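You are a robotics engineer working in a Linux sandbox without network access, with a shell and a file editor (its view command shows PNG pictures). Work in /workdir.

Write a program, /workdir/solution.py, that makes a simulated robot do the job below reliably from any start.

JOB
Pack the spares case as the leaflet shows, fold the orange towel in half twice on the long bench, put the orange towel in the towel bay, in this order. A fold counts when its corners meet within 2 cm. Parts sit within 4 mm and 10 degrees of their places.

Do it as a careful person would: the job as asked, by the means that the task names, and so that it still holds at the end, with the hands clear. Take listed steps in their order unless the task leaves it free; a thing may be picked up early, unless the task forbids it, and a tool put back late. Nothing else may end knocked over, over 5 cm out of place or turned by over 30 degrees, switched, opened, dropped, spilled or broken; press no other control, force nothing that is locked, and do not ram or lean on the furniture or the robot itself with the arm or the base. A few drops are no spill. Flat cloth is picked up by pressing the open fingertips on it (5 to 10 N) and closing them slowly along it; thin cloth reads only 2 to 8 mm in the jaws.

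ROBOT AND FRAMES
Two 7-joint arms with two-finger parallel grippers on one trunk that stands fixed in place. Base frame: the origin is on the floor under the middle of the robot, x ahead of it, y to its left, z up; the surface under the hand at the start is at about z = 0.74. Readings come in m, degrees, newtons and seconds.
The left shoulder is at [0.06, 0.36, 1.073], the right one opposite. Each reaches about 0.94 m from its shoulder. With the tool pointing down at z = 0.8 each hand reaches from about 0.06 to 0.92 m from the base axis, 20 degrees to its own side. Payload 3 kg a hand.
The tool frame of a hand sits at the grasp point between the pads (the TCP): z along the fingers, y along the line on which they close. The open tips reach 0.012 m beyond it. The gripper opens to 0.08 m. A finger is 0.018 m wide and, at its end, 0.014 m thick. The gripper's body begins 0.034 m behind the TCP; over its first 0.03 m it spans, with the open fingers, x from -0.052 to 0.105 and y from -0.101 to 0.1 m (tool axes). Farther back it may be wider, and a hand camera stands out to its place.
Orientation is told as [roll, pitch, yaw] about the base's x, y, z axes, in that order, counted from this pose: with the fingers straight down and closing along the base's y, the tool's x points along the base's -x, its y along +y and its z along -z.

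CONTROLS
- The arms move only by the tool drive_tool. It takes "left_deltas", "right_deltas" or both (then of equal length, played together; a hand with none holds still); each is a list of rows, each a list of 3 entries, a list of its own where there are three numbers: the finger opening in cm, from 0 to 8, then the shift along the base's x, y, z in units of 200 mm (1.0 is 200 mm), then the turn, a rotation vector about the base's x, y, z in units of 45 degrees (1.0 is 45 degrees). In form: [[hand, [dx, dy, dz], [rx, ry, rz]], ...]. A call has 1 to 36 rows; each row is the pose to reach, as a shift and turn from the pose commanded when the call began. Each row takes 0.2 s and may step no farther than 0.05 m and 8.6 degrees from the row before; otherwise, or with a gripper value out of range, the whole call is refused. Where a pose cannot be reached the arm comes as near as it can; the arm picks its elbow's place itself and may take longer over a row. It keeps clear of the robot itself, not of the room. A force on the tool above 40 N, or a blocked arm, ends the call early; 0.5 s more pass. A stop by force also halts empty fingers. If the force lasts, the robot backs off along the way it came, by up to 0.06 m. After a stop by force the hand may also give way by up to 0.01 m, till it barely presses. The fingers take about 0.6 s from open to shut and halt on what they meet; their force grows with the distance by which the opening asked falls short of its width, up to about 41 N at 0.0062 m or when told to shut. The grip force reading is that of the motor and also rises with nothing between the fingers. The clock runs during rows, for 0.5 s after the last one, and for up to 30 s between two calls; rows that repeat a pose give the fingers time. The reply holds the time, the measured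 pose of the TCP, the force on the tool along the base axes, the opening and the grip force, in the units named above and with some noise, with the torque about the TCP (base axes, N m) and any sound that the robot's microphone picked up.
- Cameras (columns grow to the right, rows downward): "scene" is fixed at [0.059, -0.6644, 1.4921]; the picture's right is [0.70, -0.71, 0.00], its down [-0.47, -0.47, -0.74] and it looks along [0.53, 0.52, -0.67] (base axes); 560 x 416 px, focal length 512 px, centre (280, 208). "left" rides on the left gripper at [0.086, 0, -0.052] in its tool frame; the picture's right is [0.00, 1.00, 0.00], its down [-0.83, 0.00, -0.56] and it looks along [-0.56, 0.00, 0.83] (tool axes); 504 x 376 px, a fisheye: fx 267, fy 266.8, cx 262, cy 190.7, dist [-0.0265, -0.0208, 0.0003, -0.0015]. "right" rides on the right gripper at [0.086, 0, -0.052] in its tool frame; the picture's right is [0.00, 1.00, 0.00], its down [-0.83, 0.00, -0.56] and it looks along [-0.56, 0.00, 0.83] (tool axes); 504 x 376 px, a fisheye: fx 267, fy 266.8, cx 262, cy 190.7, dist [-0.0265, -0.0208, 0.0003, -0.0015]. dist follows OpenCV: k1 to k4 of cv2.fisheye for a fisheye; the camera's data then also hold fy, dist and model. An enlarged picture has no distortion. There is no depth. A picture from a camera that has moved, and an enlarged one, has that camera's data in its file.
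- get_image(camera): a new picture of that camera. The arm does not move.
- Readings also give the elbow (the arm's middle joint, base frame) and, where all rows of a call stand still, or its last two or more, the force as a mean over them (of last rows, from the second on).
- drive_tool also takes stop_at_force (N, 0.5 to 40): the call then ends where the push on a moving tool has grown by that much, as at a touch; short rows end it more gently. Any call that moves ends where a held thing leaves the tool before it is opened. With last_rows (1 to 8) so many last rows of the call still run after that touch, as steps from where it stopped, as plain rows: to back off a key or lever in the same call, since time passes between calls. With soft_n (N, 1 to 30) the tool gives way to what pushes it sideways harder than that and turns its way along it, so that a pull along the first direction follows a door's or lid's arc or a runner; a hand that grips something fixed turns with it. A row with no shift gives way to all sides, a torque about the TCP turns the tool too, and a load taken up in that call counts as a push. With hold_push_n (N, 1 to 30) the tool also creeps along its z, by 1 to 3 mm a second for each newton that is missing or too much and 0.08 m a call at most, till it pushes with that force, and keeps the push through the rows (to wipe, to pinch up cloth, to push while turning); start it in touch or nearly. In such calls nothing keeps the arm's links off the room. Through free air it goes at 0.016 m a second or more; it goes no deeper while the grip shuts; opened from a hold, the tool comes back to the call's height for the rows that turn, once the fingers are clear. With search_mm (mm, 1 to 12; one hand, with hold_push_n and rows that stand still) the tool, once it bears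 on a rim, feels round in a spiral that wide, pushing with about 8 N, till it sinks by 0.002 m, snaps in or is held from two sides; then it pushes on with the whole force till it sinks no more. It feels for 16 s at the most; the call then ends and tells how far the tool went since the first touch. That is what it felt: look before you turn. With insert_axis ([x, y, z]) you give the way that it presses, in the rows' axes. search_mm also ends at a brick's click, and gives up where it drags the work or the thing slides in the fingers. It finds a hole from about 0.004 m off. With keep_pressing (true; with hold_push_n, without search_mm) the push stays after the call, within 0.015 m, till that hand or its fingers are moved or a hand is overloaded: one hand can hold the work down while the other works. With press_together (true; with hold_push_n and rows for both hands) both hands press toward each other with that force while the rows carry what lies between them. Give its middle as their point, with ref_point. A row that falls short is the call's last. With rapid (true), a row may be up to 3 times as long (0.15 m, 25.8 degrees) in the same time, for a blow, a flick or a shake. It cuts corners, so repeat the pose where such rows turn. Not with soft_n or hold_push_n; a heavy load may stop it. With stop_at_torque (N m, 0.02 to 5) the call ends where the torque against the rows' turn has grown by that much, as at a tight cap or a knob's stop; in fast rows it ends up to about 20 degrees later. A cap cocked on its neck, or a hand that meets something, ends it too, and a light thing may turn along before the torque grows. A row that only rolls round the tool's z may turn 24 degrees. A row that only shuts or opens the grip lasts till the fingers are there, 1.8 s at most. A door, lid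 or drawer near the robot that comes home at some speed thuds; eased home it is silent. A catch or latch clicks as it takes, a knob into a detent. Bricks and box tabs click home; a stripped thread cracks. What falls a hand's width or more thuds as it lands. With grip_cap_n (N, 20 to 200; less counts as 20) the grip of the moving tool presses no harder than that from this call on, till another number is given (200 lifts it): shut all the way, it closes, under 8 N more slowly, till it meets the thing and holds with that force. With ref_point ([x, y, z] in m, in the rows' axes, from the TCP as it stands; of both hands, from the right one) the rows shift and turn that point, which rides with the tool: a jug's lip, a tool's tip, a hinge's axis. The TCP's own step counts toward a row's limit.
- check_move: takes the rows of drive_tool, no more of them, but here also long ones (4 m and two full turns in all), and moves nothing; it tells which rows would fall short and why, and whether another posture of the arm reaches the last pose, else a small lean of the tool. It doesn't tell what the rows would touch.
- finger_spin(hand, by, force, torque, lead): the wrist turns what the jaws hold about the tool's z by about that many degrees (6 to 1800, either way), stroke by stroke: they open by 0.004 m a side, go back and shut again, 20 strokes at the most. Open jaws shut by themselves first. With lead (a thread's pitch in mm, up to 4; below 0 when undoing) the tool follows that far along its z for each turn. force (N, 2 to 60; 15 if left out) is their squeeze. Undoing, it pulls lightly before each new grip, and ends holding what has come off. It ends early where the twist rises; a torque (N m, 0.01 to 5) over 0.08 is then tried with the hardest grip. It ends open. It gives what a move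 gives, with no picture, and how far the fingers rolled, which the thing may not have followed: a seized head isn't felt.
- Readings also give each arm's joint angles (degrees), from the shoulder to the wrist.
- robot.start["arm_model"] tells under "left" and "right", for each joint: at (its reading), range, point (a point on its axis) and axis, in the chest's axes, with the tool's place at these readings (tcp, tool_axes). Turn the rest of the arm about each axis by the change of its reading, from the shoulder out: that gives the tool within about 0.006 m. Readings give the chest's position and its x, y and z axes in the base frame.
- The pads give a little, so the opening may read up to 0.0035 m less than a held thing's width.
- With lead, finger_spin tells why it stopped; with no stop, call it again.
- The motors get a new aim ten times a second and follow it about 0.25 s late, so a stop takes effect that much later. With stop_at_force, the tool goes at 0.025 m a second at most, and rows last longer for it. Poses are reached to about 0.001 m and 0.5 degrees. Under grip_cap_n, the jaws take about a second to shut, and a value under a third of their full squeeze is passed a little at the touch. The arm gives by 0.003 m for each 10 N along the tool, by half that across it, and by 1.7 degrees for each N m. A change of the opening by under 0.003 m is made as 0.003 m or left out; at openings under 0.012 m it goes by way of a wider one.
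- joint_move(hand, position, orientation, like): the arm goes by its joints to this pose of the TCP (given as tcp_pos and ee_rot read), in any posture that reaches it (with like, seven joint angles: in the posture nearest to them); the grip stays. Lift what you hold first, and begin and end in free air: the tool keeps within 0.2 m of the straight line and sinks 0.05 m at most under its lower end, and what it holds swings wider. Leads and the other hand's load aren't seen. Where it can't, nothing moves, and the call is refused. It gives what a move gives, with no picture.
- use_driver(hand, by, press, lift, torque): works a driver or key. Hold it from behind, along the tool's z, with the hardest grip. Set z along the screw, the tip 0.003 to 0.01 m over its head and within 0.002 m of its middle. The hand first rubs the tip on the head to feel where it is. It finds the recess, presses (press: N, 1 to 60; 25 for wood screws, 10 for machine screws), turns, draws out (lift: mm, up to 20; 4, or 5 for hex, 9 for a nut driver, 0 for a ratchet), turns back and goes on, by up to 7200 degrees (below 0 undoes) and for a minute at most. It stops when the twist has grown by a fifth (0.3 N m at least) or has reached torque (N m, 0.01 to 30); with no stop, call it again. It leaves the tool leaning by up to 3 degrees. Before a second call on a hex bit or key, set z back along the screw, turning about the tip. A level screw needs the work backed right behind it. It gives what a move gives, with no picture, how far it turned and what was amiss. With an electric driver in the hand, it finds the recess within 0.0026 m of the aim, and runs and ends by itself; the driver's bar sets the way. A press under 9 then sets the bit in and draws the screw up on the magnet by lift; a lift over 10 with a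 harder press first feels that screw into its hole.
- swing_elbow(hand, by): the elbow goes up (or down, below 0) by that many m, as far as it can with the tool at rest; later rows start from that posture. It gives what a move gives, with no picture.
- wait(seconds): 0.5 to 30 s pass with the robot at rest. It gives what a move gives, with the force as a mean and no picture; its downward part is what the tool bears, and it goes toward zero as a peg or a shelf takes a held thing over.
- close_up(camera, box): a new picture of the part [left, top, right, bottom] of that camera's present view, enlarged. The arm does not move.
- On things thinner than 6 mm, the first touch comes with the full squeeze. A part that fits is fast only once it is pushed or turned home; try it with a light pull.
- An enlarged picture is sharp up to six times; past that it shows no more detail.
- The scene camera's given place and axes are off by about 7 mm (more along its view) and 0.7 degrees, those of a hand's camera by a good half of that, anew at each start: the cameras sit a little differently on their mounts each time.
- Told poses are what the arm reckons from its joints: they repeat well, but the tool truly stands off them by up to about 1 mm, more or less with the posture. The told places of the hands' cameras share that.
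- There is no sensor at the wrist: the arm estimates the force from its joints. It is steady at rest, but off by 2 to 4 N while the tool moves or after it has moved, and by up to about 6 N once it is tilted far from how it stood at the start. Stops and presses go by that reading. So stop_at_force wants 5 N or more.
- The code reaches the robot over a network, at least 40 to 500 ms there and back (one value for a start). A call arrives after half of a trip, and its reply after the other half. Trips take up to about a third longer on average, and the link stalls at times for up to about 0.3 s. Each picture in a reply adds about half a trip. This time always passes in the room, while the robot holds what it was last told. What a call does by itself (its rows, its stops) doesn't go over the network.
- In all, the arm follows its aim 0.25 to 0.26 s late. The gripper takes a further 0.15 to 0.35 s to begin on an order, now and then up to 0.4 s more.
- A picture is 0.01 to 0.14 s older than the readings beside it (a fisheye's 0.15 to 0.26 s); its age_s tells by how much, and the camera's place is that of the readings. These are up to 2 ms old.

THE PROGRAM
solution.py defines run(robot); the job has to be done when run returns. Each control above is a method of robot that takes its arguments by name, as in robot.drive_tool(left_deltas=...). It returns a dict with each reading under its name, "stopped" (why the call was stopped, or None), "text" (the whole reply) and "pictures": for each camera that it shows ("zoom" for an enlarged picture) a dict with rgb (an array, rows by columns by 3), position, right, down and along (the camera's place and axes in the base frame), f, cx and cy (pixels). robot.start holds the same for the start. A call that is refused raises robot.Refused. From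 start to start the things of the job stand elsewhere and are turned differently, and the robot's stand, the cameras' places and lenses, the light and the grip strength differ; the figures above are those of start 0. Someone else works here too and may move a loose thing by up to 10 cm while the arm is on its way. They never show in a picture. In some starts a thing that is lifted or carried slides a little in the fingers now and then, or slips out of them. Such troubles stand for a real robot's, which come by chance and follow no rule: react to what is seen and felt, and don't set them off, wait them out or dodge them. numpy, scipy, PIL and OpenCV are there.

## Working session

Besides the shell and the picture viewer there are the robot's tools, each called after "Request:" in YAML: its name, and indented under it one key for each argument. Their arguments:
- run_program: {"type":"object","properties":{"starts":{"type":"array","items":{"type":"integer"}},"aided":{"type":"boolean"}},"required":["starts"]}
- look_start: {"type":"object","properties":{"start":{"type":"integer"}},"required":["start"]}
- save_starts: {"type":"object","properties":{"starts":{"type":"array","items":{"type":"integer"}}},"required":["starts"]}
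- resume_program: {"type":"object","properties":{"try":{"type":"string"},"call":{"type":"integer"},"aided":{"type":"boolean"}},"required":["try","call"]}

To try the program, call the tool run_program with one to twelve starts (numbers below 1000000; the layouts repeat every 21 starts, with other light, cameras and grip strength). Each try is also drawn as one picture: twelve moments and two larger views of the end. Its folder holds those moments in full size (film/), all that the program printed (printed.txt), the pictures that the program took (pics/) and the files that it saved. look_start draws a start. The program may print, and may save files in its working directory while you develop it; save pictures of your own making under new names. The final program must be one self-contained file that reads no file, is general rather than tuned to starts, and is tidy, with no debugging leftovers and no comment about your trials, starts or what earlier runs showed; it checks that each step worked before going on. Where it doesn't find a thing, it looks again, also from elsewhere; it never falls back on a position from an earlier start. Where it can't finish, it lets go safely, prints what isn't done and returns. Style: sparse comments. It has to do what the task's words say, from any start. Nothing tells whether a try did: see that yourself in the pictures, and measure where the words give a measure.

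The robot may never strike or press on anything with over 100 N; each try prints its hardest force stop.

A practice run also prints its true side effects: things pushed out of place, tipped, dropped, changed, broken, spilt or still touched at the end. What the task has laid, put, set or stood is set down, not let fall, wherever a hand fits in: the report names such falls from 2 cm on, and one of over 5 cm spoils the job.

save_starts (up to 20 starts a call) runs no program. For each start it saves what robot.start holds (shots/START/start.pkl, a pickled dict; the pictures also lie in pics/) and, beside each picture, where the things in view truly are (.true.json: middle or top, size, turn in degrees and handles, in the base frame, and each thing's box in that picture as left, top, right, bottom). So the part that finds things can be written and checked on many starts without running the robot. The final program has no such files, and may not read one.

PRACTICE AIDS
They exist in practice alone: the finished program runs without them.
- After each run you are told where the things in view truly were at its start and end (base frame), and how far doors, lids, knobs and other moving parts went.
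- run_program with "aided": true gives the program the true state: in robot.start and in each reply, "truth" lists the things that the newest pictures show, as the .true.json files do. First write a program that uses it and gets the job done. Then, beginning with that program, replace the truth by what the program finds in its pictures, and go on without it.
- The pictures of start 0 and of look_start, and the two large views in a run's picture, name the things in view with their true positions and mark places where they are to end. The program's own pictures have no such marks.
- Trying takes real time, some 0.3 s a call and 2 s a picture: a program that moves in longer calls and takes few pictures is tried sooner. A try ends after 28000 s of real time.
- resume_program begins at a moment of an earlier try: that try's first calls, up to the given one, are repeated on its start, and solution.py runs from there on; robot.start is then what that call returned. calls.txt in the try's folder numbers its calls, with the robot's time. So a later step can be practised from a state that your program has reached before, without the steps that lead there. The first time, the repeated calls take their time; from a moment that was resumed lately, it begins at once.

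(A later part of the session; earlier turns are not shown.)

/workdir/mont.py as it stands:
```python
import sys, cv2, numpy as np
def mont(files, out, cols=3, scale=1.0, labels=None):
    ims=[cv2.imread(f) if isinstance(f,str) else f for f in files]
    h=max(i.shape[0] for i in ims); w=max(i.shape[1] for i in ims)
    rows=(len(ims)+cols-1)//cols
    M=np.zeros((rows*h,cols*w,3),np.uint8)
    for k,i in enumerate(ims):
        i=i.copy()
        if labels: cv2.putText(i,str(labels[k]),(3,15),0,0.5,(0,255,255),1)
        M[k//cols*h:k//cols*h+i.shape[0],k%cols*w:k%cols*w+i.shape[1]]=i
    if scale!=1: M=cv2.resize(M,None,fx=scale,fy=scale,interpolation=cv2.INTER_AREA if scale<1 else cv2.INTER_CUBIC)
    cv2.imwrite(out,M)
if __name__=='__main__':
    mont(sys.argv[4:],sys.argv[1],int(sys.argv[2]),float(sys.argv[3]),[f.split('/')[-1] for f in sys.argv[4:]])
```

```bash
cd /workdir && for r in 103 105; do for d in runs/${r}_*; do echo "== $d"; grep 'LOOK 2\|LOOK 4\|STACK\|STRIP\|put_away\|stack_tips\|ARC\|STOW' $d/log.txt | cut -c1-200; done; done | head -220
```

```text
== runs/103_start11
[75] SEARCH mouthpiece
[268]   ARC ['l', 'r'] camera v 0 pitch 0 roll 33
[282] LOOK 2 t=600 [ 0.487 -0.061] sides [129 290 141 281] stray 7 TRUE d [  6  21 261 267 279 285] z [12  8  3  3]
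[286]   STRIP est [[5, 1], [18, 10]] gap 11.2 TRUE [[6, -2], [18, 10]] A moved [[-1, 4], [-1, -11]] err [[2, -3], [1, -1], [2, 1], [2, 1]]
[286]   ARC ['l'] camera v -1 pitch 0 roll 38
[300] LOOK 4 t=643 [0.486 0.014] sides [132 140 135 136] stray 5 TRUE d [ 2  6  7  9 10 12] z [14  8  3 25]
[302]   STACK est [[12, 1], [5, 2], [1, -3]] gap 11.6 11.6 TRUE [[8, -3], [-2, 0], [-4, -6]] gap 12.4 A'-aim [-2, 3] A moved [3, 3]
[322] LOOK 4 t=690 [ 0.592 -0.55 ] sides [140 147 143 128] stray 10 TRUE d [ 2  7  9 16 17 19] z [20 16  8 28]
[324]   STACK est [[15, -3], [1, 6], [-3, -1]] gap 18.6 18.6 TRUE [[14, -8], [-2, -1], [-5, -7]] gap 19.0
[333]   put_away False
[357]   ARC ['l', 'r'] camera v -0 pitch 0 roll 33
[373] LOOK 2 t=822 [ 0.485 -0.062] sides [291 142 285 130] stray 13 TRUE d [ 14  18 263 276 277 290] z [ 9 13  3  3]
[377]   STRIP est [[13, -5], [14, 13]] gap 16.2 TRUE [[13, -4], [14, 12]] A moved [[-3, 2], [-2, -11]] err [[1, 2], [1, 0], [1, 1], [1, 0]]
[377]   ARC ['l'] camera v -1 pitch 0 roll 38
[392] LOOK 4 t=868 [0.481 0.015] sides [141 147 133 134] stray 12 TRUE d [ 8  9 15 16 18 19] z [14  8  3 25]
[394]   STACK est [[20, -6], [8, 7], [4, -8]] gap 21.0 21.0 TRUE [[14, -5], [1, 8], [-5, -7]] gap 19.1 A'-aim [-2, 1] A moved [6, -2]
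[414] LOOK 4 t=915 [ 0.593 -0.543] sides [141 128 138 134] stray 9 TRUE d [ 9 15 17 21 28 28] z [19 14  8 27]
[416]   STACK est [[27, 1], [10, 6], [0, -6]] gap 27.4 27.4 TRUE [[1, -9], [-15, 4], [-27, -8]] gap 28.0
[424]   put_away False
== runs/103_start16
[52] SEARCH seal pot
[136] SEARCH defog bottle
[184] SEARCH valve insert
[228] SEARCH valve stopper
[255] SEARCH valve stopper
[261] SEARCH valve stopper
[345]   ARC ['l', 'r'] camera v 0 pitch 0 roll 33
[360] LOOK 2 t=882 [ 0.504 -0.095] sides [292 138 280 132] stray 7 TRUE d [ 12  14 264 274 278 288] z [14  9  3  3]
[364]   STRIP est [[9, -5], [16, 0]] gap 10.5 TRUE [[10, -6], [14, 0]] A moved [[2, -8], [3, -1]] err [[0, -1], [-1, 0], [2, -1], [0, -1]]
[364]   ARC ['l'] camera v -1 pitch 0 roll 38
[379] LOOK 4 t=932 [ 0.506 -0.022] sides [142 143 132 135] stray 4 TRUE d [ 5  6  6  7 10 13] z [11 19 24  3]
[381]   STACK est [[13, -6], [9, 0], [2, 0]] gap 14.6 14.6 TRUE [[9, -4], [3, -5], [-4, -3]] gap 13.0 A'-aim [-1, 0] A moved [5, 0]
[404] LOOK 4 t=994 [ 0.429 -0.513] sides [148 141 129 158] stray 14 TRUE d [10 16 18 22 26 38] z [16 24 27  8]
[406]   STACK est [[35, -8], [16, 7], [-2, 2]] gap 37.8 37.8 TRUE [[-20, 16], [-21, 6], [-37, 10]] gap 38.3
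[414]   put_away False
== runs/103_start17
[54] SEARCH seal pot
[94] SEARCH mouthpiece
[102] SEARCH mouthpiece
[263] SEARCH torch battery
[471]   ARC ['l', 'r'] camera v -0 pitch 0 roll 33
== runs/103_start18
[361]   ARC ['l', 'r'] camera v 0 pitch -22 roll 33
[375] LOOK 2 t=878 [ 0.619 -0.066] sides [136 279 135 291] stray 9 TRUE d [ 13  15 263 273 278 288] z [ 3 19 10  8]
[379]   STRIP est [[11, -10], [14, -2]] gap 15.0 TRUE [[10, -9], [15, -1]] A moved [[2, -11], [0, -4]] err [[-2, 2], [0, 0], [1, 1], [2, 2]]
[379]   ARC ['r'] camera v -1 pitch 0 roll 38
[392] LOOK 4 t=910 [0.619 0.001] sides [142 133 141 151] stray 14 TRUE d [ 4  6 13 14 16 17] z [27 13  8  6]
[394]   STACK est [[9, -8], [6, -1], [-3, 1]] gap 14.7 14.7 TRUE [[9, -9], [11, -12], [-4, -5]] gap 16.6 A'-aim [-7, -1] A moved [0, -1]
[414] LOOK 4 t=972 [ 0.451 -0.532] sides [135 146 131 145] stray 9 TRUE d [ 5  6 11 11 15 16] z [30 18 14 12]
[416]   STACK est [[3, -6], [2, 1], [-7, 3]] gap 13.0 13.0 TRUE [[7, -8], [10, -13], [-3, -5]] gap 16.1
[423]   put_away False
== runs/103_start2
[187] SEARCH valve insert
[292]   ARC ['l', 'r'] camera v 0 pitch -22 roll 33
[306] LOOK 2 t=694 [ 0.64  -0.205] sides [132 284 144 289] stray 12 TRUE d [ 14  17 265 276 278 289] z [10  3  3 15]
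[310]   STRIP est [[12, -10], [12, 11]] gap 15.5 TRUE [[11, -9], [13, 11]] A moved [[0, -1], [-4, -12]] err [[-2, 2], [-1, 0], [0, 1], [0, 2]]
[310]   ARC ['r'] camera v -1 pitch 0 roll 38
[324] LOOK 4 t=731 [ 0.623 -0.138] sides [135 134 143 145] stray 6 TRUE d [ 4 11 13 14 15 16] z [16 22  3 11]
[326]   STACK est [[11, -9], [4, 2], [-4, -8]] gap 15.5 15.5 TRUE [[12, -10], [4, 1], [-5, -9]] gap 16.5 A'-aim [-5, 2] A moved [1, 0]
[346] LOOK 4 t=782 [ 0.708 -0.548] sides [134 132 150 138] stray 12 TRUE d [ 1 16 17 17 18 21] z [20 26  8 18]
[348]   STACK est [[10, -12], [3, 5], [-8, -6]] gap 19.4 19.4 TRUE [[7, -17], [-1, -1], [-13, -11]] gap 20.6
[355]   put_away False
== runs/103_start5
[296]   ARC ['l', 'r'] camera v 0 pitch -22 roll 33
[312] LOOK 2 t=708 [ 0.64  -0.093] sides [133 286 140 292] stray 16 TRUE d [ 16  17 261 276 276 291] z [ 8  3  3 13]
[316]   STRIP est [[15, -5], [15, 8]] gap 16.2 TRUE [[15, -5], [15, 8]] A moved [[-1, 1], [-2, -10]] err [[-1, 1], [-1, 2], [1, 2], [0, 1]]
[316]   ARC ['r'] camera v -1 pitch 0 roll 38
[328] LOOK 4 t=738 [ 0.637 -0.024] sides [134 140 138 149] stray 8 TRUE d [ 4  6 12 13 14 17] z [21 24  3  8]
[330]   STACK est [[12, -4], [12, 0], [2, -2]] gap 12.9 12.9 TRUE [[16, -4], [14, 0], [3, -5]] gap 16.8 A'-aim [-3, 1] A moved [-1, -2]
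[351] LOOK 4 t=790 [ 0.464 -0.495] sides [146  96 139 134] stray 15 TRUE d [ 5  8 10 11 16 17] z [25 27  8 13]
[353]   STACK est [[8, -2], [8, 5], [-2, 0]] gap 11.3 11.3 TRUE [[15, -8], [15, -3], [5, -7]] gap 16.6
[360]   put_away False
[385]   ARC ['l', 'r'] camera v 0 pitch 0 roll 33
[399] LOOK 2 t=915 [ 0.501 -0.095] sides [284 124 282 144] stray 5 TRUE d [  7  20 259 264 278 283] z [7 3 3 8]
[403]   STRIP est [[5, 1], [21, 4]] gap 4.7 TRUE [[5, 5], [19, 5]] A moved [[0, -5], [0, -3]] err [[1, 4], [0, -1], [2, -1], [0, 0]]
[403]   ARC ['l'] camera v -1 pitch 0 roll 38
[417] LOOK 4 t=957 [ 0.497 -0.02 ] sides [147 155 133 137] stray 10 TRUE d [ 3  6  6 12 17 18] z [ 7  3 24 12]
[419]   STACK est [[12, 10], [0, 3], [-2, -1]] gap 18.1 18.1 TRUE [[5, 4], [12, 14], [-1, 3]] gap 18.4 A'-aim [-4, 3] A moved [-1, -3]
[442] LOOK 4 t=1016 [ 0.467 -0.506] sides [138 128 143 137] stray 10 TRUE d [ 2  9 11 19 19 20] z [12  8 28 18]
[444]   STACK est [[12, 1], [-4, 1], [-6, 1]] gap 18.0 18.0 TRUE [[-4, 7], [-5, 9], [-19, -6]] gap 20.0
[451]   put_away False
== runs/103_start6
[322]   ARC ['l', 'r'] camera v 0 pitch -22 roll 33
[337] LOOK 2 t=788 [ 0.625 -0.068] sides [137 279 141 282] stray 10 TRUE d [  8  16 265 271 279 285] z [10 16  3  4]
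[341]   STRIP est [[9, -2], [15, 8]] gap 10.9 TRUE [[6, 6], [14, 7]] A moved [[6, -12], [-2, -6]] err [[-4, 8], [-2, 1], [1, 2], [-1, 1]]
[341]   ARC ['r'] camera v -1 pitch -11 roll 38
[353] LOOK 4 t=819 [0.625 0.004] sides [137 132 143 144] stray 7 TRUE d [ 4  8 10 10 14 15] z [10 20 27  4]
[355]   STACK est [[28, -2], [23, 0], [15, -6]] gap 28.0 28.0 TRUE [[6, 6], [4, 9], [-9, 4]] gap 15.1 A'-aim [-3, 0] A moved [7, -9]
[406]   ARC ['l', 'r'] camera v -0 pitch 0 roll 33
[421] LOOK 2 t=999 [ 0.473 -0.083] sides [135 285 135 278] stray 9 TRUE d [ 10  13 266 272 276 282] z [ 9  4  7 16]
[425]   STRIP est [[6, -12], [14, 1]] gap 13.7 TRUE [[6, -12], [10, 3]] A moved [[2, -4], [-4, -6]] err [[0, -1], [0, -1], [4, -4], [0, -2]]
[425]   ARC ['l'] camera v -1 pitch 0 roll 38
[439] LOOK 4 t=1042 [ 0.472 -0.008] sides [141 147 133 139] stray 5 TRUE d [ 6  9 11 13 17 18] z [18 23  5 11]
[441]   STACK est [[6, -12], [10, -4], [-7, 1]] gap 18.2 18.2 TRUE [[6, -11], [8, -5], [-10, -4]] gap 18.0 A'-aim [-7, 6] A moved [2, 3]
[461] LOOK 4 t=1092 [ 0.8   -0.455] sides [129 141 130 155] stray 8 TRUE d [ 5  7  8  8 10 14] z [21 26 10 15]
[463]   STACK est [[0, -9], [0, -1], [-11, 3]] gap 17.0 17.0 TRUE [[1, -7], [6, -5], [-8, -2]] gap 14.3
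== runs/103_start7
[64] SEARCH grease pot
[91] SEARCH grease pot
[162] SEARCH marker beacon
[259] SEARCH torch battery
[339]   ARC ['l', 'r'] camera v 0 pitch 0 roll 33
[353] LOOK 2 t=748 [ 0.603 -0.013] sides [129 284 142 273] stray 5 TRUE d [  8   9 264 269 272 277] z [ 3  7 16 10]
[357]   STRIP est [[4, -6], [7, 2]] gap 16.1 TRUE [[4, -7], [8, 4]] A moved [[3, -3], [-5, -7]] err [[-1, 1], [-1, 1], [-1, -1], [0, 1]]
[357]   ARC ['l'] camera v -1 pitch -11 roll 38
[372] LOOK 4 t=793 [0.599 0.059] sides [137 134 137 145] stray 5 TRUE d [ 2  6  8 16 19 21] z [ 3 20 20 10]
[374]   STACK est [[6, -8], [6, 1], [-9, 1]] gap 17.7 17.7 TRUE [[4, -7], [2, -6], [-16, -2]] gap 20.9 A'-aim [-6, 2] A moved [5, 0]
[395] LOOK 4 t=849 [ 0.642 -0.458] sides [143 150 105 143] stray 12 TRUE d [ 5 12 16 17 20 20] z [ 8 25 23 14]
[397]   STACK est [[2, -6], [3, 1], [-13, 3]] gap 17.7 18.0 TRUE [[7, -18], [12, -16], [-5, -16]] gap 20.1
[404]   put_away False
== runs/105_start21
[148] SEARCH valve insert
[289]   ARC ['l', 'r'] camera v 0 pitch -22 roll 33
[303] LOOK 2 t=680 [ 0.636 -0.059] sides [280 138 293 144] stray 18 TRUE d [ 19  30 258 275 275 292] z [ 3  3  5 12]
[307]   STRIP est [[18, -8], [17, 24]] gap 25.0 TRUE [[17, -8], [18, 24]] A moved [[-8, -2], [-6, -13]] err [[2, 1], [3, 1], [3, 2], [3, 1]]
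[326]   ARC ['l', 'r'] camera v 0 pitch -22 roll 25
[341] LOOK 2 t=774 [ 0.656 -0.054] sides [282 133 290 145] stray 9 TRUE d [ 16  16 265 275 278 287] z [13 15  3  6]
[345]   STRIP est [[10, -12], [14, 10]] gap 15.5 TRUE [[9, -13], [13, 9]] A moved [[0, -3], [-3, -7]] err [[2, 1], [3, 2], [2, 1], [1, 0]]
[345]   ARC ['r'] camera v -1 pitch 0 roll 38
[357] LOOK 4 t=806 [ 0.656 -0.13 ] sides [135 132 152 142] stray 5 TRUE d [ 6 11 13 16 16 17] z [ 9 15 20  3]
[359]   STACK est [[20, -6], [8, 1], [8, -4]] gap 20.9 20.9 TRUE [[10, -13], [14, -9], [-1, -13]] gap 16.6 A'-aim [0, -1] A moved [2, 1]
[405]   ARC ['l', 'r'] camera v 0 pitch -22 roll 33
[420] LOOK 2 t=987 [ 0.653 -0.05 ] sides [132 284 146 288] stray 14 TRUE d [ 12  17 262 272 277 286] z [ 3  3 11 21]
[424]   STRIP est [[7, -7], [15, 10]] gap 12.9 TRUE [[9, -8], [15, 9]] A moved [[1, -1], [-2, -6]] err [[-1, 2], [-3, 2], [-2, 2], [-3, 0]]
[424]   ARC ['r'] camera v -1 pitch -11 roll 38
[436] LOOK 4 t=1020 [0.647 0.024] sides [134 134 139 150] stray 5 TRUE d [ 5 10 11 12 12 16] z [ 3 24 19 10]
[438]   STACK est [[15, -10], [11, -2], [3, -12]] gap 18.2 18.2 TRUE [[10, -6], [13, -9], [3, -12]] gap 16.4 A'-aim [5, -4] A moved [3, -1]
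[473]   ARC ['l', 'r'] camera v 0 pitch -11 roll 25
[487] LOOK 2 t=1154 [ 0.661 -0.048] sides [283 142 291 134] stray 8 TRUE d [ 10  18 257 267 274 284] z [14  7  3  3]
[491]   STRIP est [[11, 11], [16, 5]] gap 16.0 TRUE [[10, -2], [17, 5]] A moved [[1, 6], [-1, -6]] err [[-2, -11], [-1, 2], [-2, 1], [-1, 2]]
[491]   ARC ['r'] camera v -1 pitch -11 roll 30
[503] LOOK 4 t=1187 [0.66  0.028] sides [138 135 139 151] stray 7 TRUE d [ 7  8  9 11 11 16] z [15  7  3 23]
[505]   STACK est [[11, 11], [16, 11], [12, 3]] gap 19.5 19.5 TRUE [[11, -2], [13, -10], [6, -9]] gap 16.4 A'-aim [10, -1] A moved [7, 11]
[600]   ARC ['l', 'r'] camera v 0 pitch -11 roll 25
[614] LOOK 2 t=1497 [ 0.646 -0.056] sides [286 131 283 145] stray 11 TRUE d [ 18  21 258 270 274 285] z [17 18  4  4]
[618]   STRIP est [[11, -18], [15, 10]] gap 21.7 TRUE [[11, -18], [16, 8]] A moved [[-1, 4], [-5, -5]] err [[2, 1], [2, 1], [2, 2], [2, 0]]
== runs/105_start22
[79] SEARCH seal pot
[193] SEARCH valve insert
[223] SEARCH valve insert
[275] SEARCH inflator nipple
[295] SEARCH inflator nipple
[506]   ARC ['l', 'r'] camera v -0 pitch 0 roll 33
[520] LOOK 2 t=1268 [ 0.474 -0.128] sides [135 286 135 283] stray 11 TRUE d [ 12  13 262 271 274 283] z [ 9  4  8 14]
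[524]   STRIP est [[8, -9], [12, 1]] gap 12.0 TRUE [[9, -9], [12, -1]] A moved [[2, -3], [-1, -3]] err [[0, -2], [-1, -2], [0, 0], [0, -2]]
[524]   ARC ['l'] camera v -1 pitch 0 roll 38
[538] LOOK 4 t=1313 [ 0.474 -0.055] sides [151 138 135 143] stray 12 TRUE d [ 3  6  9 13 13 16] z [18 21  4  9]
[540]   STACK est [[14, -9], [13, 0], [2, 0]] gap 16.1 16.1 TRUE [[9, -9], [12, -10], [0, -6]] gap 15.6 A'-aim [4, 0] A moved [3, 2]
[560] LOOK 4 t=1365 [ 0.682 -0.447] sides [109 148 134 160] stray 11 TRUE d [ 4  5  9 12 13 15] z [20 26  9 14]
[562]   STACK est [[9, -20], [9, -10], [2, -11]] gap 21.6 21.6 TRUE [[4, -12], [10, -11], [0, -12]] gap 14.9
[569]   put_away False
[641]   ARC ['l', 'r'] camera v -0 pitch 0 roll 33
[655] LOOK 2 t=1648 [ 0.469 -0.134] sides [275 133 280 133] stray 5 TRUE d [  6   9 266 271 272 278] z [12  3 10 14]
[659]   STRIP est [[8, -9], [0, 7]] gap 23.9 TRUE [[5, -7], [6, -1]] A moved [[7, -7], [0, 2]] err [[-3, 0], [0, -2], [-6, 0], [0, -8]]
== runs/105_start24
[54] SEARCH seal pot
[169] SEARCH valve insert
[182] SEARCH valve insert
[235] SEARCH inflator nipple
[250] SEARCH inflator nipple
[277] SEARCH inflator nipple
[550]   ARC ['l', 'r'] camera v 0 pitch 0 roll 33
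[565] LOOK 2 t=1385 [0.593 0.056] sides [132 282 143 290] stray 11 TRUE d [ 12  18 265 276 277 288] z [8 9 3 4]
[569]   STRIP est [[10, -4], [11, 12]] gap 17.3 TRUE [[11, -4], [12, 13]] A moved [[-2, -4], [-1, -8]] err [[0, 0], [0, 0], [-1, 0], [1, 1]]
[640]   ARC ['l', 'r'] camera v 0 pitch 0 roll 33
[655] LOOK 2 t=1634 [0.623 0.057] sides [136 281 136 290] stray 10 TRUE d [ 12  13 266 275 278 287] z [ 3  3  8 16]
[659]   STRIP est [[9, -9], [10, 1]] gap 13.0 TRUE [[9, -10], [12, 0]] A moved [[2, -6], [-3, -7]] err [[1, -1], [1, 0], [-1, 0], [1, 0]]
[659]   ARC ['l'] camera v -1 pitch 0 roll 38
[672] LOOK 4 t=1677 [0.624 0.132] sides [136 132 147 145] stray 7 TRUE d [ 4  7  8 11 12 13] z [24  3  7 14]
[674]   STACK est [[6, -10], [10, -7], [2, -9]] gap 12.7 12.7 TRUE [[6, -10], [10, -8], [-1, -8]] gap 12.8 A'-aim [4, -2] A moved [4, 1]
== runs/105_start25
[43] SEARCH line spool
[110] SEARCH grease pot
[212] SEARCH valve insert
[407]   ARC ['l', 'r'] camera v -0 pitch 0 roll 33
[422] LOOK 2 t=945 [0.617 0.073] sides [281 141 287 133] stray 9 TRUE d [ 13  15 263 272 276 285] z [ 3  3 11 20]
[426]   STRIP est [[9, -12], [14, 8]] gap 15.2 TRUE [[9, -12], [13, 5]] A moved [[0, -1], [-7, -7]] err [[-1, 0], [-1, 0], [1, 2], [-1, -1]]
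[432] LOOK 2 t=968 [0.617 0.073] sides [281 142 287 132] stray 9 TRUE d [ 13  15 263 272 276 285] z [ 3  3 11 20]
[436]   STRIP est [[9, -12], [12, 7]] gap 15.2 TRUE [[9, -12], [13, 5]] A moved [[0, -1], [-7, -7]] err [[0, -1], [0, -2], [0, 2], [0, 0]]
[442] LOOK 2 t=990 [0.617 0.073] sides [282 142 287 133] stray 9 TRUE d [ 13  15 263 272 276 285] z [ 3  3 11 20]
[446]   STRIP est [[9, -13], [12, 7]] gap 15.7 TRUE [[9, -12], [13, 5]] A moved [[0, -1], [-7, -7]] err [[0, -2], [0, -3], [-1, 2], [-1, -1]]
[460] LOOK 4 t=1030 [0.617 0.072] sides [276 138 281 131] stray 9 TRUE d [ 13  15 263 272 276 285] z [ 3  3 11 20]
[462]   STACK est [[9, -12], [-21, -44], [-32, -51]] gap 60.9 62.5 TRUE [[9, -12], [-263, -1], [-276, -6]] gap 284.8 A'-aim [-276, 6] A moved [0, 2]
[515]   ARC ['l', 'r'] camera v 0 pitch 0 roll 33
[546]   ARC ['l', 'r'] camera v -0 pitch 0 roll 33
[560] LOOK 2 t=1300 [0.639 0.081] sides [137 281 138 289] stray 11 TRUE d [ 11  18 266 276 277 287] z [ 4  3 12 15]
[565]   STRIP est [[10, -14], [11, 3]] gap 17.1 TRUE [[10, -15], [11, 3]] A moved [[0, 0], [-3, -4]] err [[0, -1], [0, 0], [1, 1], [1, 0]]
[565]   ARC ['l'] camera v -1 pitch 0 roll 38
[578] LOOK 4 t=1347 [0.64  0.153] sides [136 130 145 146] stray 6 TRUE d [ 4 11 12 13 18 19] z [21  3  9 14]
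[580]   STACK est [[9, -15], [12, -11], [0, -11]] gap 17.8 17.8 TRUE [[11, -15], [13, -12], [0, -11]] gap 18.6 A'-aim [1, -1] A moved [1, 1]
== runs/105_start29
[123] SEARCH valve insert
[243]   ARC ['l', 'r'] camera v 0 pitch 0 roll 33
[258] LOOK 2 t=614 [ 0.507 -0.095] sides [288 143 278 132] stray 13 TRUE d [ 10  21 264 274 279 288] z [ 3 15  4  3]
[262]   STRIP est [[10, -6], [14, 16]] gap 18.4 TRUE [[9, -5], [15, 14]] A moved [[0, -7], [0, -11]] err [[-2, 0], [0, -1], [0, 0], [1, -1]]
[512]   ARC ['l', 'r'] camera v -0 pitch 0 roll 33
[527] LOOK 2 t=1425 [ 0.503 -0.092] sides [133 291 139 283] stray 9 TRUE d [ 13  22 257 268 277 288] z [13  4  3 10]
[531]   STRIP est [[11, -6], [21, 10]] gap 12.4 TRUE [[11, -6], [20, 10]] A moved [[-3, 4], [-3, -9]] err [[1, -1], [0, -1], [1, -2], [0, -2]]
[531]   ARC ['l'] camera v -1 pitch 0 roll 38
[546] LOOK 4 t=1475 [ 0.5  -0.02] sides [132 146 140 144] stray 7 TRUE d [ 5  7 10 13 15 17] z [10 21  3  5]
[548]   STACK est [[10, -5], [8, 0], [8, -8]] gap 11.0 11.0 TRUE [[11, -6], [15, 0], [14, -10]] gap 17.2 A'-aim [2, -1] A moved [-7, 1]
[568] LOOK 4 t=1526 [ 0.646 -0.592] sides [144 103 141 143] stray 12 TRUE d [ 6  7 11 18 18 24] z [12 24  8  8]
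[570]   STACK est [[3, -6], [3, 0], [3, -8]] gap 9.0 9.0 TRUE [[17, -7], [18, 0], [22, -10]] gap 24.2
[578]   put_away False
[602]   ARC ['l', 'r'] camera v -0 pitch 0 roll 33
[616] LOOK 2 t=1661 [ 0.508 -0.093] sides [285 141 285 141] stray 11 TRUE d [ 18  18 265 273 277 285] z [12  3  3 15]
[620]   STRIP est [[8, -16], [14, -14]] gap 18.3 TRUE [[8, -16], [12, -13]] A moved [[0, -1], [1, -5]] err [[0, -1], [-1, -1], [3, -2], [1, -1]]
== runs/105_start30
[136] SEARCH mouthpiece
[357]   ARC ['l', 'r'] camera v 0 pitch 0 roll 33
[372] LOOK 2 t=943 [ 0.476 -0.006] sides [289 136 283 136] stray 15 TRUE d [ 14  18 261 274 274 286] z [ 7 11  3  5]
[376]   STRIP est [[11, -12], [14, 6]] gap 16.1 TRUE [[12, -14], [13, 6]] A moved [[-1, -3], [1, -5]] err [[1, -2], [0, 0], [1, -1], [0, -1]]
[376]   ARC ['l'] camera v 1 pitch 0 roll 38
[391] LOOK 4 t=992 [0.479 0.076] sides [150 139 143 144] stray 9 TRUE d [ 8 13 19 19 25 33] z [ 7 11 20  5]
[393]   STACK est [[13, -13], [30, -13], [18, -18]] gap 32.4 32.4 TRUE [[11, -15], [30, -13], [18, -18]] gap 32.7 A'-aim [15, -6] A moved [-2, 3]
[515]   ARC ['l', 'r'] camera v -0 pitch 0 roll 33
[530] LOOK 2 t=1432 [0.474 0.015] sides [136 283 135 279] stray 10 TRUE d [  9  13 266 273 274 281] z [17  6  3 13]
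[534]   STRIP est [[7, -11], [7, -2]] gap 15.7 TRUE [[7, -11], [8, -5]] A moved [[2, -3], [-8, -7]] err [[0, -1], [0, -1], [1, 3], [2, 0]]
[534]   ARC ['l'] camera v -1 pitch 0 roll 38
```

```bash
cd /workdir && cat dv.py | head -70; grep -n 'def arms_apart' -A28 src/00_core.py; grep -n 'def strain' -A22 src/00_core.py; grep -n 'def gather' -A25 src/00_core.py; cat src/30_site.py | sed -n 25,73p; python3 -c "
import pickle,sys
sys.path.insert(0,'.')
import dv
d=pickle.load(open('tmp/cl/105_start24.pkl','rb'))
print([t for t in d[0]['T'] if 'orange' in t['name']])
print([t for t in d[0]['T'] if 'board' in t['name']])
"
```

```text
import pickle, glob, cv2, numpy as np
from mont import mont
import sol
def folder(run): return run if run.startswith('/') else sorted(glob.glob('/workdir/runs/'+run+'*'),key=len)[0]
def views(run):
    run=folder(run)
    out=[]; f=open(run+'/views.pkl','rb')
    while True:
        try: r=pickle.load(f)
        except EOFError: break
        d=r['data']; d['rgb']=cv2.imdecode(d['rgb'],1); v=sol.View(d,r['mount'])
        v.mount=r['mount']; v.hand,v.tool,v.opening,v.n,v.truth,v.by,v.aim,v.radius=r['hand'],r['tool'],r['opening'],r['n'],r['truth'],r['by'],r['centre'],r['radius']
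        out.append(v)
    return out
def bgr(v): return np.ascontiguousarray(v.rgb[:,:,::-1])
def shape_of(name): return [s for s in sol.SHAPES if name.endswith(s.name)][0]
def overlay(part,v,size=200,half=None,draw=True):
    d=sol.norm(v.eye-part.centre); half=half or max(part.shape.height/2,part.shape.radius)*1.25+.004; h=v.focal[0]*half/d
    u=v.project(part.centre); k=size/2/h
    im=cv2.warpAffine(bgr(v),np.array([[k,0,size/2-k*u[0]],[0,k,size/2-k*u[1]]]),(size,size),flags=cv2.INTER_CUBIC)
    if draw:
      P,_=part.outline(v.eye)
      for q in (v.project(part.world(P))-u)*k+size/2: cv2.circle(im,(int(q[0]*16),int(q[1]*16)),10,(0,255,0) if part.shape.key!='green' else (0,0,255),-1,cv2.LINE_AA,4)
    return im
def calibrated(s,run='010'):
    V=views(f'/workdir/runs/{run}_start{s}')
    for h,ks in (('left',(2,4,6)),('right',(3,5,7))):
        m,_=sol.fit_mount([V[k] for k in ks])
        for v in V:
            if v.hand==h: v.remount(m); sol.hide_hand(v); v.mount=m
    return V
def topview(v,P=None,half=.24,size=300,marks=True):
    P=v.aim if P is None else P; g=np.linspace(half,-half,size); X,Y=np.meshgrid(P[0]+g,P[1]+g,indexing='ij')
    im=np.ascontiguousarray(v.sample(bgr(v),v.project(np.dstack([X,Y,0*X+.746]))))
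    if marks and 'orange towel' in v.truth:
        for k,c in enumerate(v.truth['orange towel']['own_corners']):
            q=v.eye+(c-v.eye)*(v.eye[2]-.746)/(v.eye[2]-c[2]); cv2.circle(im,(int((P[1]+half-q[1])/2/half*size),int((P[0]+half-q[0])/2/half*size)),3,(0,255,0) if c[2]<.746 else (255,0,0),1)
    return im
def clothpic(c,v,size=400,half=.24):
    im=topview(v,c.centre,half,size); P=c.centre
    px=lambda q: (int((P[1]+half-q[1])/2/half*size),int((P[0]+half-q[0])/2/half*size))
    g=np.linspace(half,-half,size); X,Y=np.meshgrid(P[0]+g,P[1]+g,indexing='ij'); W=np.dstack([X,Y])
    H=cv2.applyColorMap(np.uint8((c.read(c.height,W)/.03).clip(0,1)*255),cv2.COLORMAP_JET)*c.read(c.mask,W)[...,None]
    for k in c.corners:
        for w,l in zip(k.ways,k.lengths): cv2.line(H,px(k.point),px(k.point+w*l),(255,255,255) if k.score>.3 else (110,110,110),1)
        cv2.putText(H,'%.2f'%k.score,px(k.point-.014*(k.ways[0]+k.ways[1])+[0,.02,0]),0,.4,(255,255,255),1)
    cv2.putText(H,'%s'%c.whole,(3,12),0,.4,(255,255,255),1)
    return np.hstack([im,H])
def cloths(run,by='look'):
    V=[v for v in views(run) if v.by==by]
    for v in V: sol.hide_hand(v)
    return [(sol.Cloth(V[i:i+3],V[i].aim,.0042*{.24:1,.27:1,.2:2}.get(V[i].radius,4)),V[i+2]) for i in range(0,len(V)-2,3)]
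def tsite(T):
    S=lambda n,half,k='centre': sol.Slab(T[n][k],T[n]['yaw'],half) if n in T else None
    return sol.Site(S('long bench',sol.BENCH_HALF,'top'),S('spares board',sol.BOARD_HALF),S('yellow spares case',sol.CASE_HALF),S('spares leaflet',sol.LEAFLET_HALF),{})

def surveyed(run):
    V=views(run); M={}
    for h in sol.SIDE:
        M[h],sup=sol.fit_mount([v for v in V[:6] if v.hand==h])
        for v in V:
            if v.hand==h: v.remount(M[h]); sol.hide_hand(v); v.sup=sup
    return V,M

def dataset(s):
    run,site,M=pickle.load(open('/workdir/tmp/sites.pkl','rb'))[s]; V=views(run)
    for v in V: v.remount(M[v.hand]); sol.hide_hand(v)
    return V,site,V[-1].truth
def tpart(T,sh): return [t for n,t in T.items() if n.endswith(sh.name)][0]
LAYOUTS=[s for s in range(21) if s!=2]
255:def arms_apart(left, right):
256-    """The room between the forearms and wrists of the two arms, for stacks of their tool poses."""
257-    t = np.linspace(0, 1, 7)[:, None]
258-    links = []
259-    for hand, (p, R) in zip(SIDE, (left, right)):
260-        wrist, elbow, tip, z = (v[..., None, :] for v in (*posture(hand, p, R)[:2], p, R[..., 2]))
261-        links.append(np.concatenate([elbow + t * (wrist - elbow), tip - (0.14 + 0.12 * t) * z], -2))
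262-    return norm(links[0][..., None, :] - links[1][..., None, :, :]).min((-1, -2)) - 0.11
263-
264-
265-def leaning(hand, p, R, degrees):
266-    """Tool axes with the fingers leaning away from the shoulder, which stretches the reach."""
267-    axis = np.cross(unit((p - SHOULDER[hand]) * [1, 1, 0]), UP)
268-    return turn(np.radians(degrees) * axis) @ R
269-
270-
271-def eased(hand, p, R, limit=0.7):
272-    """The tool's axes, leaning no more than the reach calls for."""
273-    leans = np.array(sorted(range(-24, 40, 3), key=abs))
274-    options = leaning(hand, p, R, leans[:, None])
275-    load = strain(hand, np.tile(p, (len(options), 1)), options)
276-    return options[np.argmin(np.maximum(load, limit) + 0.003 * np.abs(leans))]
277-
278-
279-def viewpoint(hand, eye, target, yaw):
280-    """The easiest tool pose, turned little from a yaw, with the camera at an eye and facing a target; and its cost."""
281-    yaws = np.arange(0, 360, 15)
282-    R = np.array([turn(swing(tool(y) @ SIGHT, target - eye)) @ tool(y) for y in yaws])
283-    p = eye - R @ LENS
248:def strain(hand, p, R, nearest=0.3):
249-    """How awkward tool poses are for an arm: 0 is easy, 1 and more is out of reach."""
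250-    wrist, _, span, q5, q6, q7 = posture(hand, p, R)
251-    return np.max([(span - 0.62) / 0.09, 1 + (nearest - span) / 0.1, (q5 - 45) / 70, (29 - q6) / 32, (q6 - 115) / 40,
252-                   (np.abs(q7 + 45) - 115) / 42, 6 - norm(wrist - SHOULDER[OTHER[hand]]) / 0.05, 0 * span], axis=0)
253-
254-
255-def arms_apart(left, right):
256-    """The room between the forearms and wrists of the two arms, for stacks of their tool poses."""
257-    t = np.linspace(0, 1, 7)[:, None]
258-    links = []
259-    for hand, (p, R) in zip(SIDE, (left, right)):
260-        wrist, elbow, tip, z = (v[..., None, :] for v in (*posture(hand, p, R)[:2], p, R[..., 2]))
261-        links.append(np.concatenate([elbow + t * (wrist - elbow), tip - (0.14 + 0.12 * t) * z], -2))
262-    return norm(links[0][..., None, :] - links[1][..., None, :, :]).min((-1, -2)) - 0.11
263-
264-
265-def leaning(hand, p, R, degrees):
266-    """Tool axes with the fingers leaning away from the shoulder, which stretches the reach."""
267-    axis = np.cross(unit((p - SHOULDER[hand]) * [1, 1, 0]), UP)
268-    return turn(np.radians(degrees) * axis) @ R
269-
270-
407:    def gather(self, poses, grip):
408-        """Bring both hands near some poses, a little to their own sides, with the elbows out of each other's way."""
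409-        spots = {hand: at(p, SAFE + 0.02) + [0, 0.07 * SIDE[hand], 0] for hand, (p, _) in poses.items()}
410-        wide = {hand: (p, eased(hand, p, poses[hand][1])) for hand, p in spots.items()}
411-        self.move_both({hand: [self.over(hand), wide[hand]] for hand in SIDE}, grip)
412-        for hand in SIDE:
413-            if not 3 < self.now[hand + "_joint angles"][2] < 70 or self.miss(hand, *wide[hand]) > 0.02:
414-                self.unwind(hand, *wide[hand])
415-
416-    def set_grip(self, hands, openings, **options):
417-        return self.drive({hand: [(*self.pose(hand), g) for g in openings] for hand in hands}, **options)
418-
419-    def miss(self, hand, p, R):
420-        """How far the hand is from a pose, in m, with a degree counted as a millimetre."""
421-        p0, R0 = self.pose(hand)
422-        return max(norm(p - p0), np.degrees(norm(turn_between(R0, R))) / 1000)
423-
424-    def face(self, hand, eye, target, yaw=None):
425-        """Bring an empty hand's camera to an eye, or as near as the arm reaches."""
426-        self.untwist(hand)
427-        pose, _ = viewpoint(hand, eye, target, yaw_and_tilt(self.pose(hand)[1])[0] if yaw is None else yaw)
428-        stopped = self.move(hand, self.over(hand), pose, grip=0.08, rest=2)
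429-        if stopped == "out of reach":
430-            self.wait(0.5)
431-        elif stopped:
432-            raise Trouble(f"a move was cut short ({stopped})")
    def corners(self, z):
        return self.world(box_corners([*-self.half, z], [*self.half, z]))

    def border(self, z, spacing=0.008):
        return self.world(rounded_box(*self.half, 0.002, spacing)[0] + z * UP)


class Site:
    """Where things are. The case's y points to its towel bay, the bench's and the leaflet's away from the robot."""

    def __init__(self, bench, board, case, leaflet, wood):
        self.bench, self.board, self.case, self.leaflet, self.wood = bench, board, case, leaflet, wood
        self.parts = {}
        self.towel = np.zeros((0, 3))

    def seat(self, shape):
        """A shape in its pocket."""
        return Part(shape, self.case.world(at(shape.pocket, FLOOR + shape.height / 2)), self.case.axes)

    def seated(self, part):
        seat = self.seat(part.shape)
        askew = 0 if part.shape.round else 90 - abs(90 - angle(part.axes[:, 0], seat.axes[:, 0]))
        return norm(part.centre - seat.centre) < 0.005 and max(part.tilt(), askew) < 7

    def leaflet_face(self):
        return self.leaflet.world([[x, -0.095 + 0.134 * t, BENCH + 0.265 * t]
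                                   for x in np.linspace(-0.21, 0.21, 22) for t in np.linspace(0, 1, 16)])

    def leaflet_hull(self):
        return self.leaflet.world([[x, y, z] for x in (-0.225, 0.225)
                                   for y, z in ((-0.105, BENCH), (0.11, BENCH), (0.04, BENCH + 0.28))])

    def obstacles(self):
        divider = [[x, -0.009, RIM] for x in np.arange(-0.09, 0.1, 0.008)]
        points = [self.case.border(RIM), self.case.border(RIM - 0.012), self.case.world(divider)]
        points += [Slab(self.board.centre, self.board.yaw, self.board.half - inset).border(BOARD_TOP) for inset in (0, 0.02)]
        if self.leaflet:
            points.append(self.leaflet_face())
        return np.concatenate(points + [part.skin() for part in self.parts.values()])

    def room(self, points):
        """The distance to the nearest thing that stands on the bench, or to its edge."""
        slabs = [slab.distance(points) for slab in (self.board, self.case, self.leaflet) if slab]
        return np.min(slabs + [-self.bench.distance(points)], axis=0)

    def spots(self, spacing=0.015):
        """A grid of free points on the bench in front of the robot."""
        grid = np.array([[x, y, BENCH] for x in np.arange(0.3, 0.85, spacing) for y in np.arange(-0.4, 0.3, spacing)])
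        return grid[self.room(grid) > 0.03]Traceback (most recent call last):
  File "<string>", line 6, in <module>
    print([t for t in d[0]['T'] if 'orange' in t['name']])
                                               ~^^^^^^^^
TypeError: string indices must be integers, not 'str'
```

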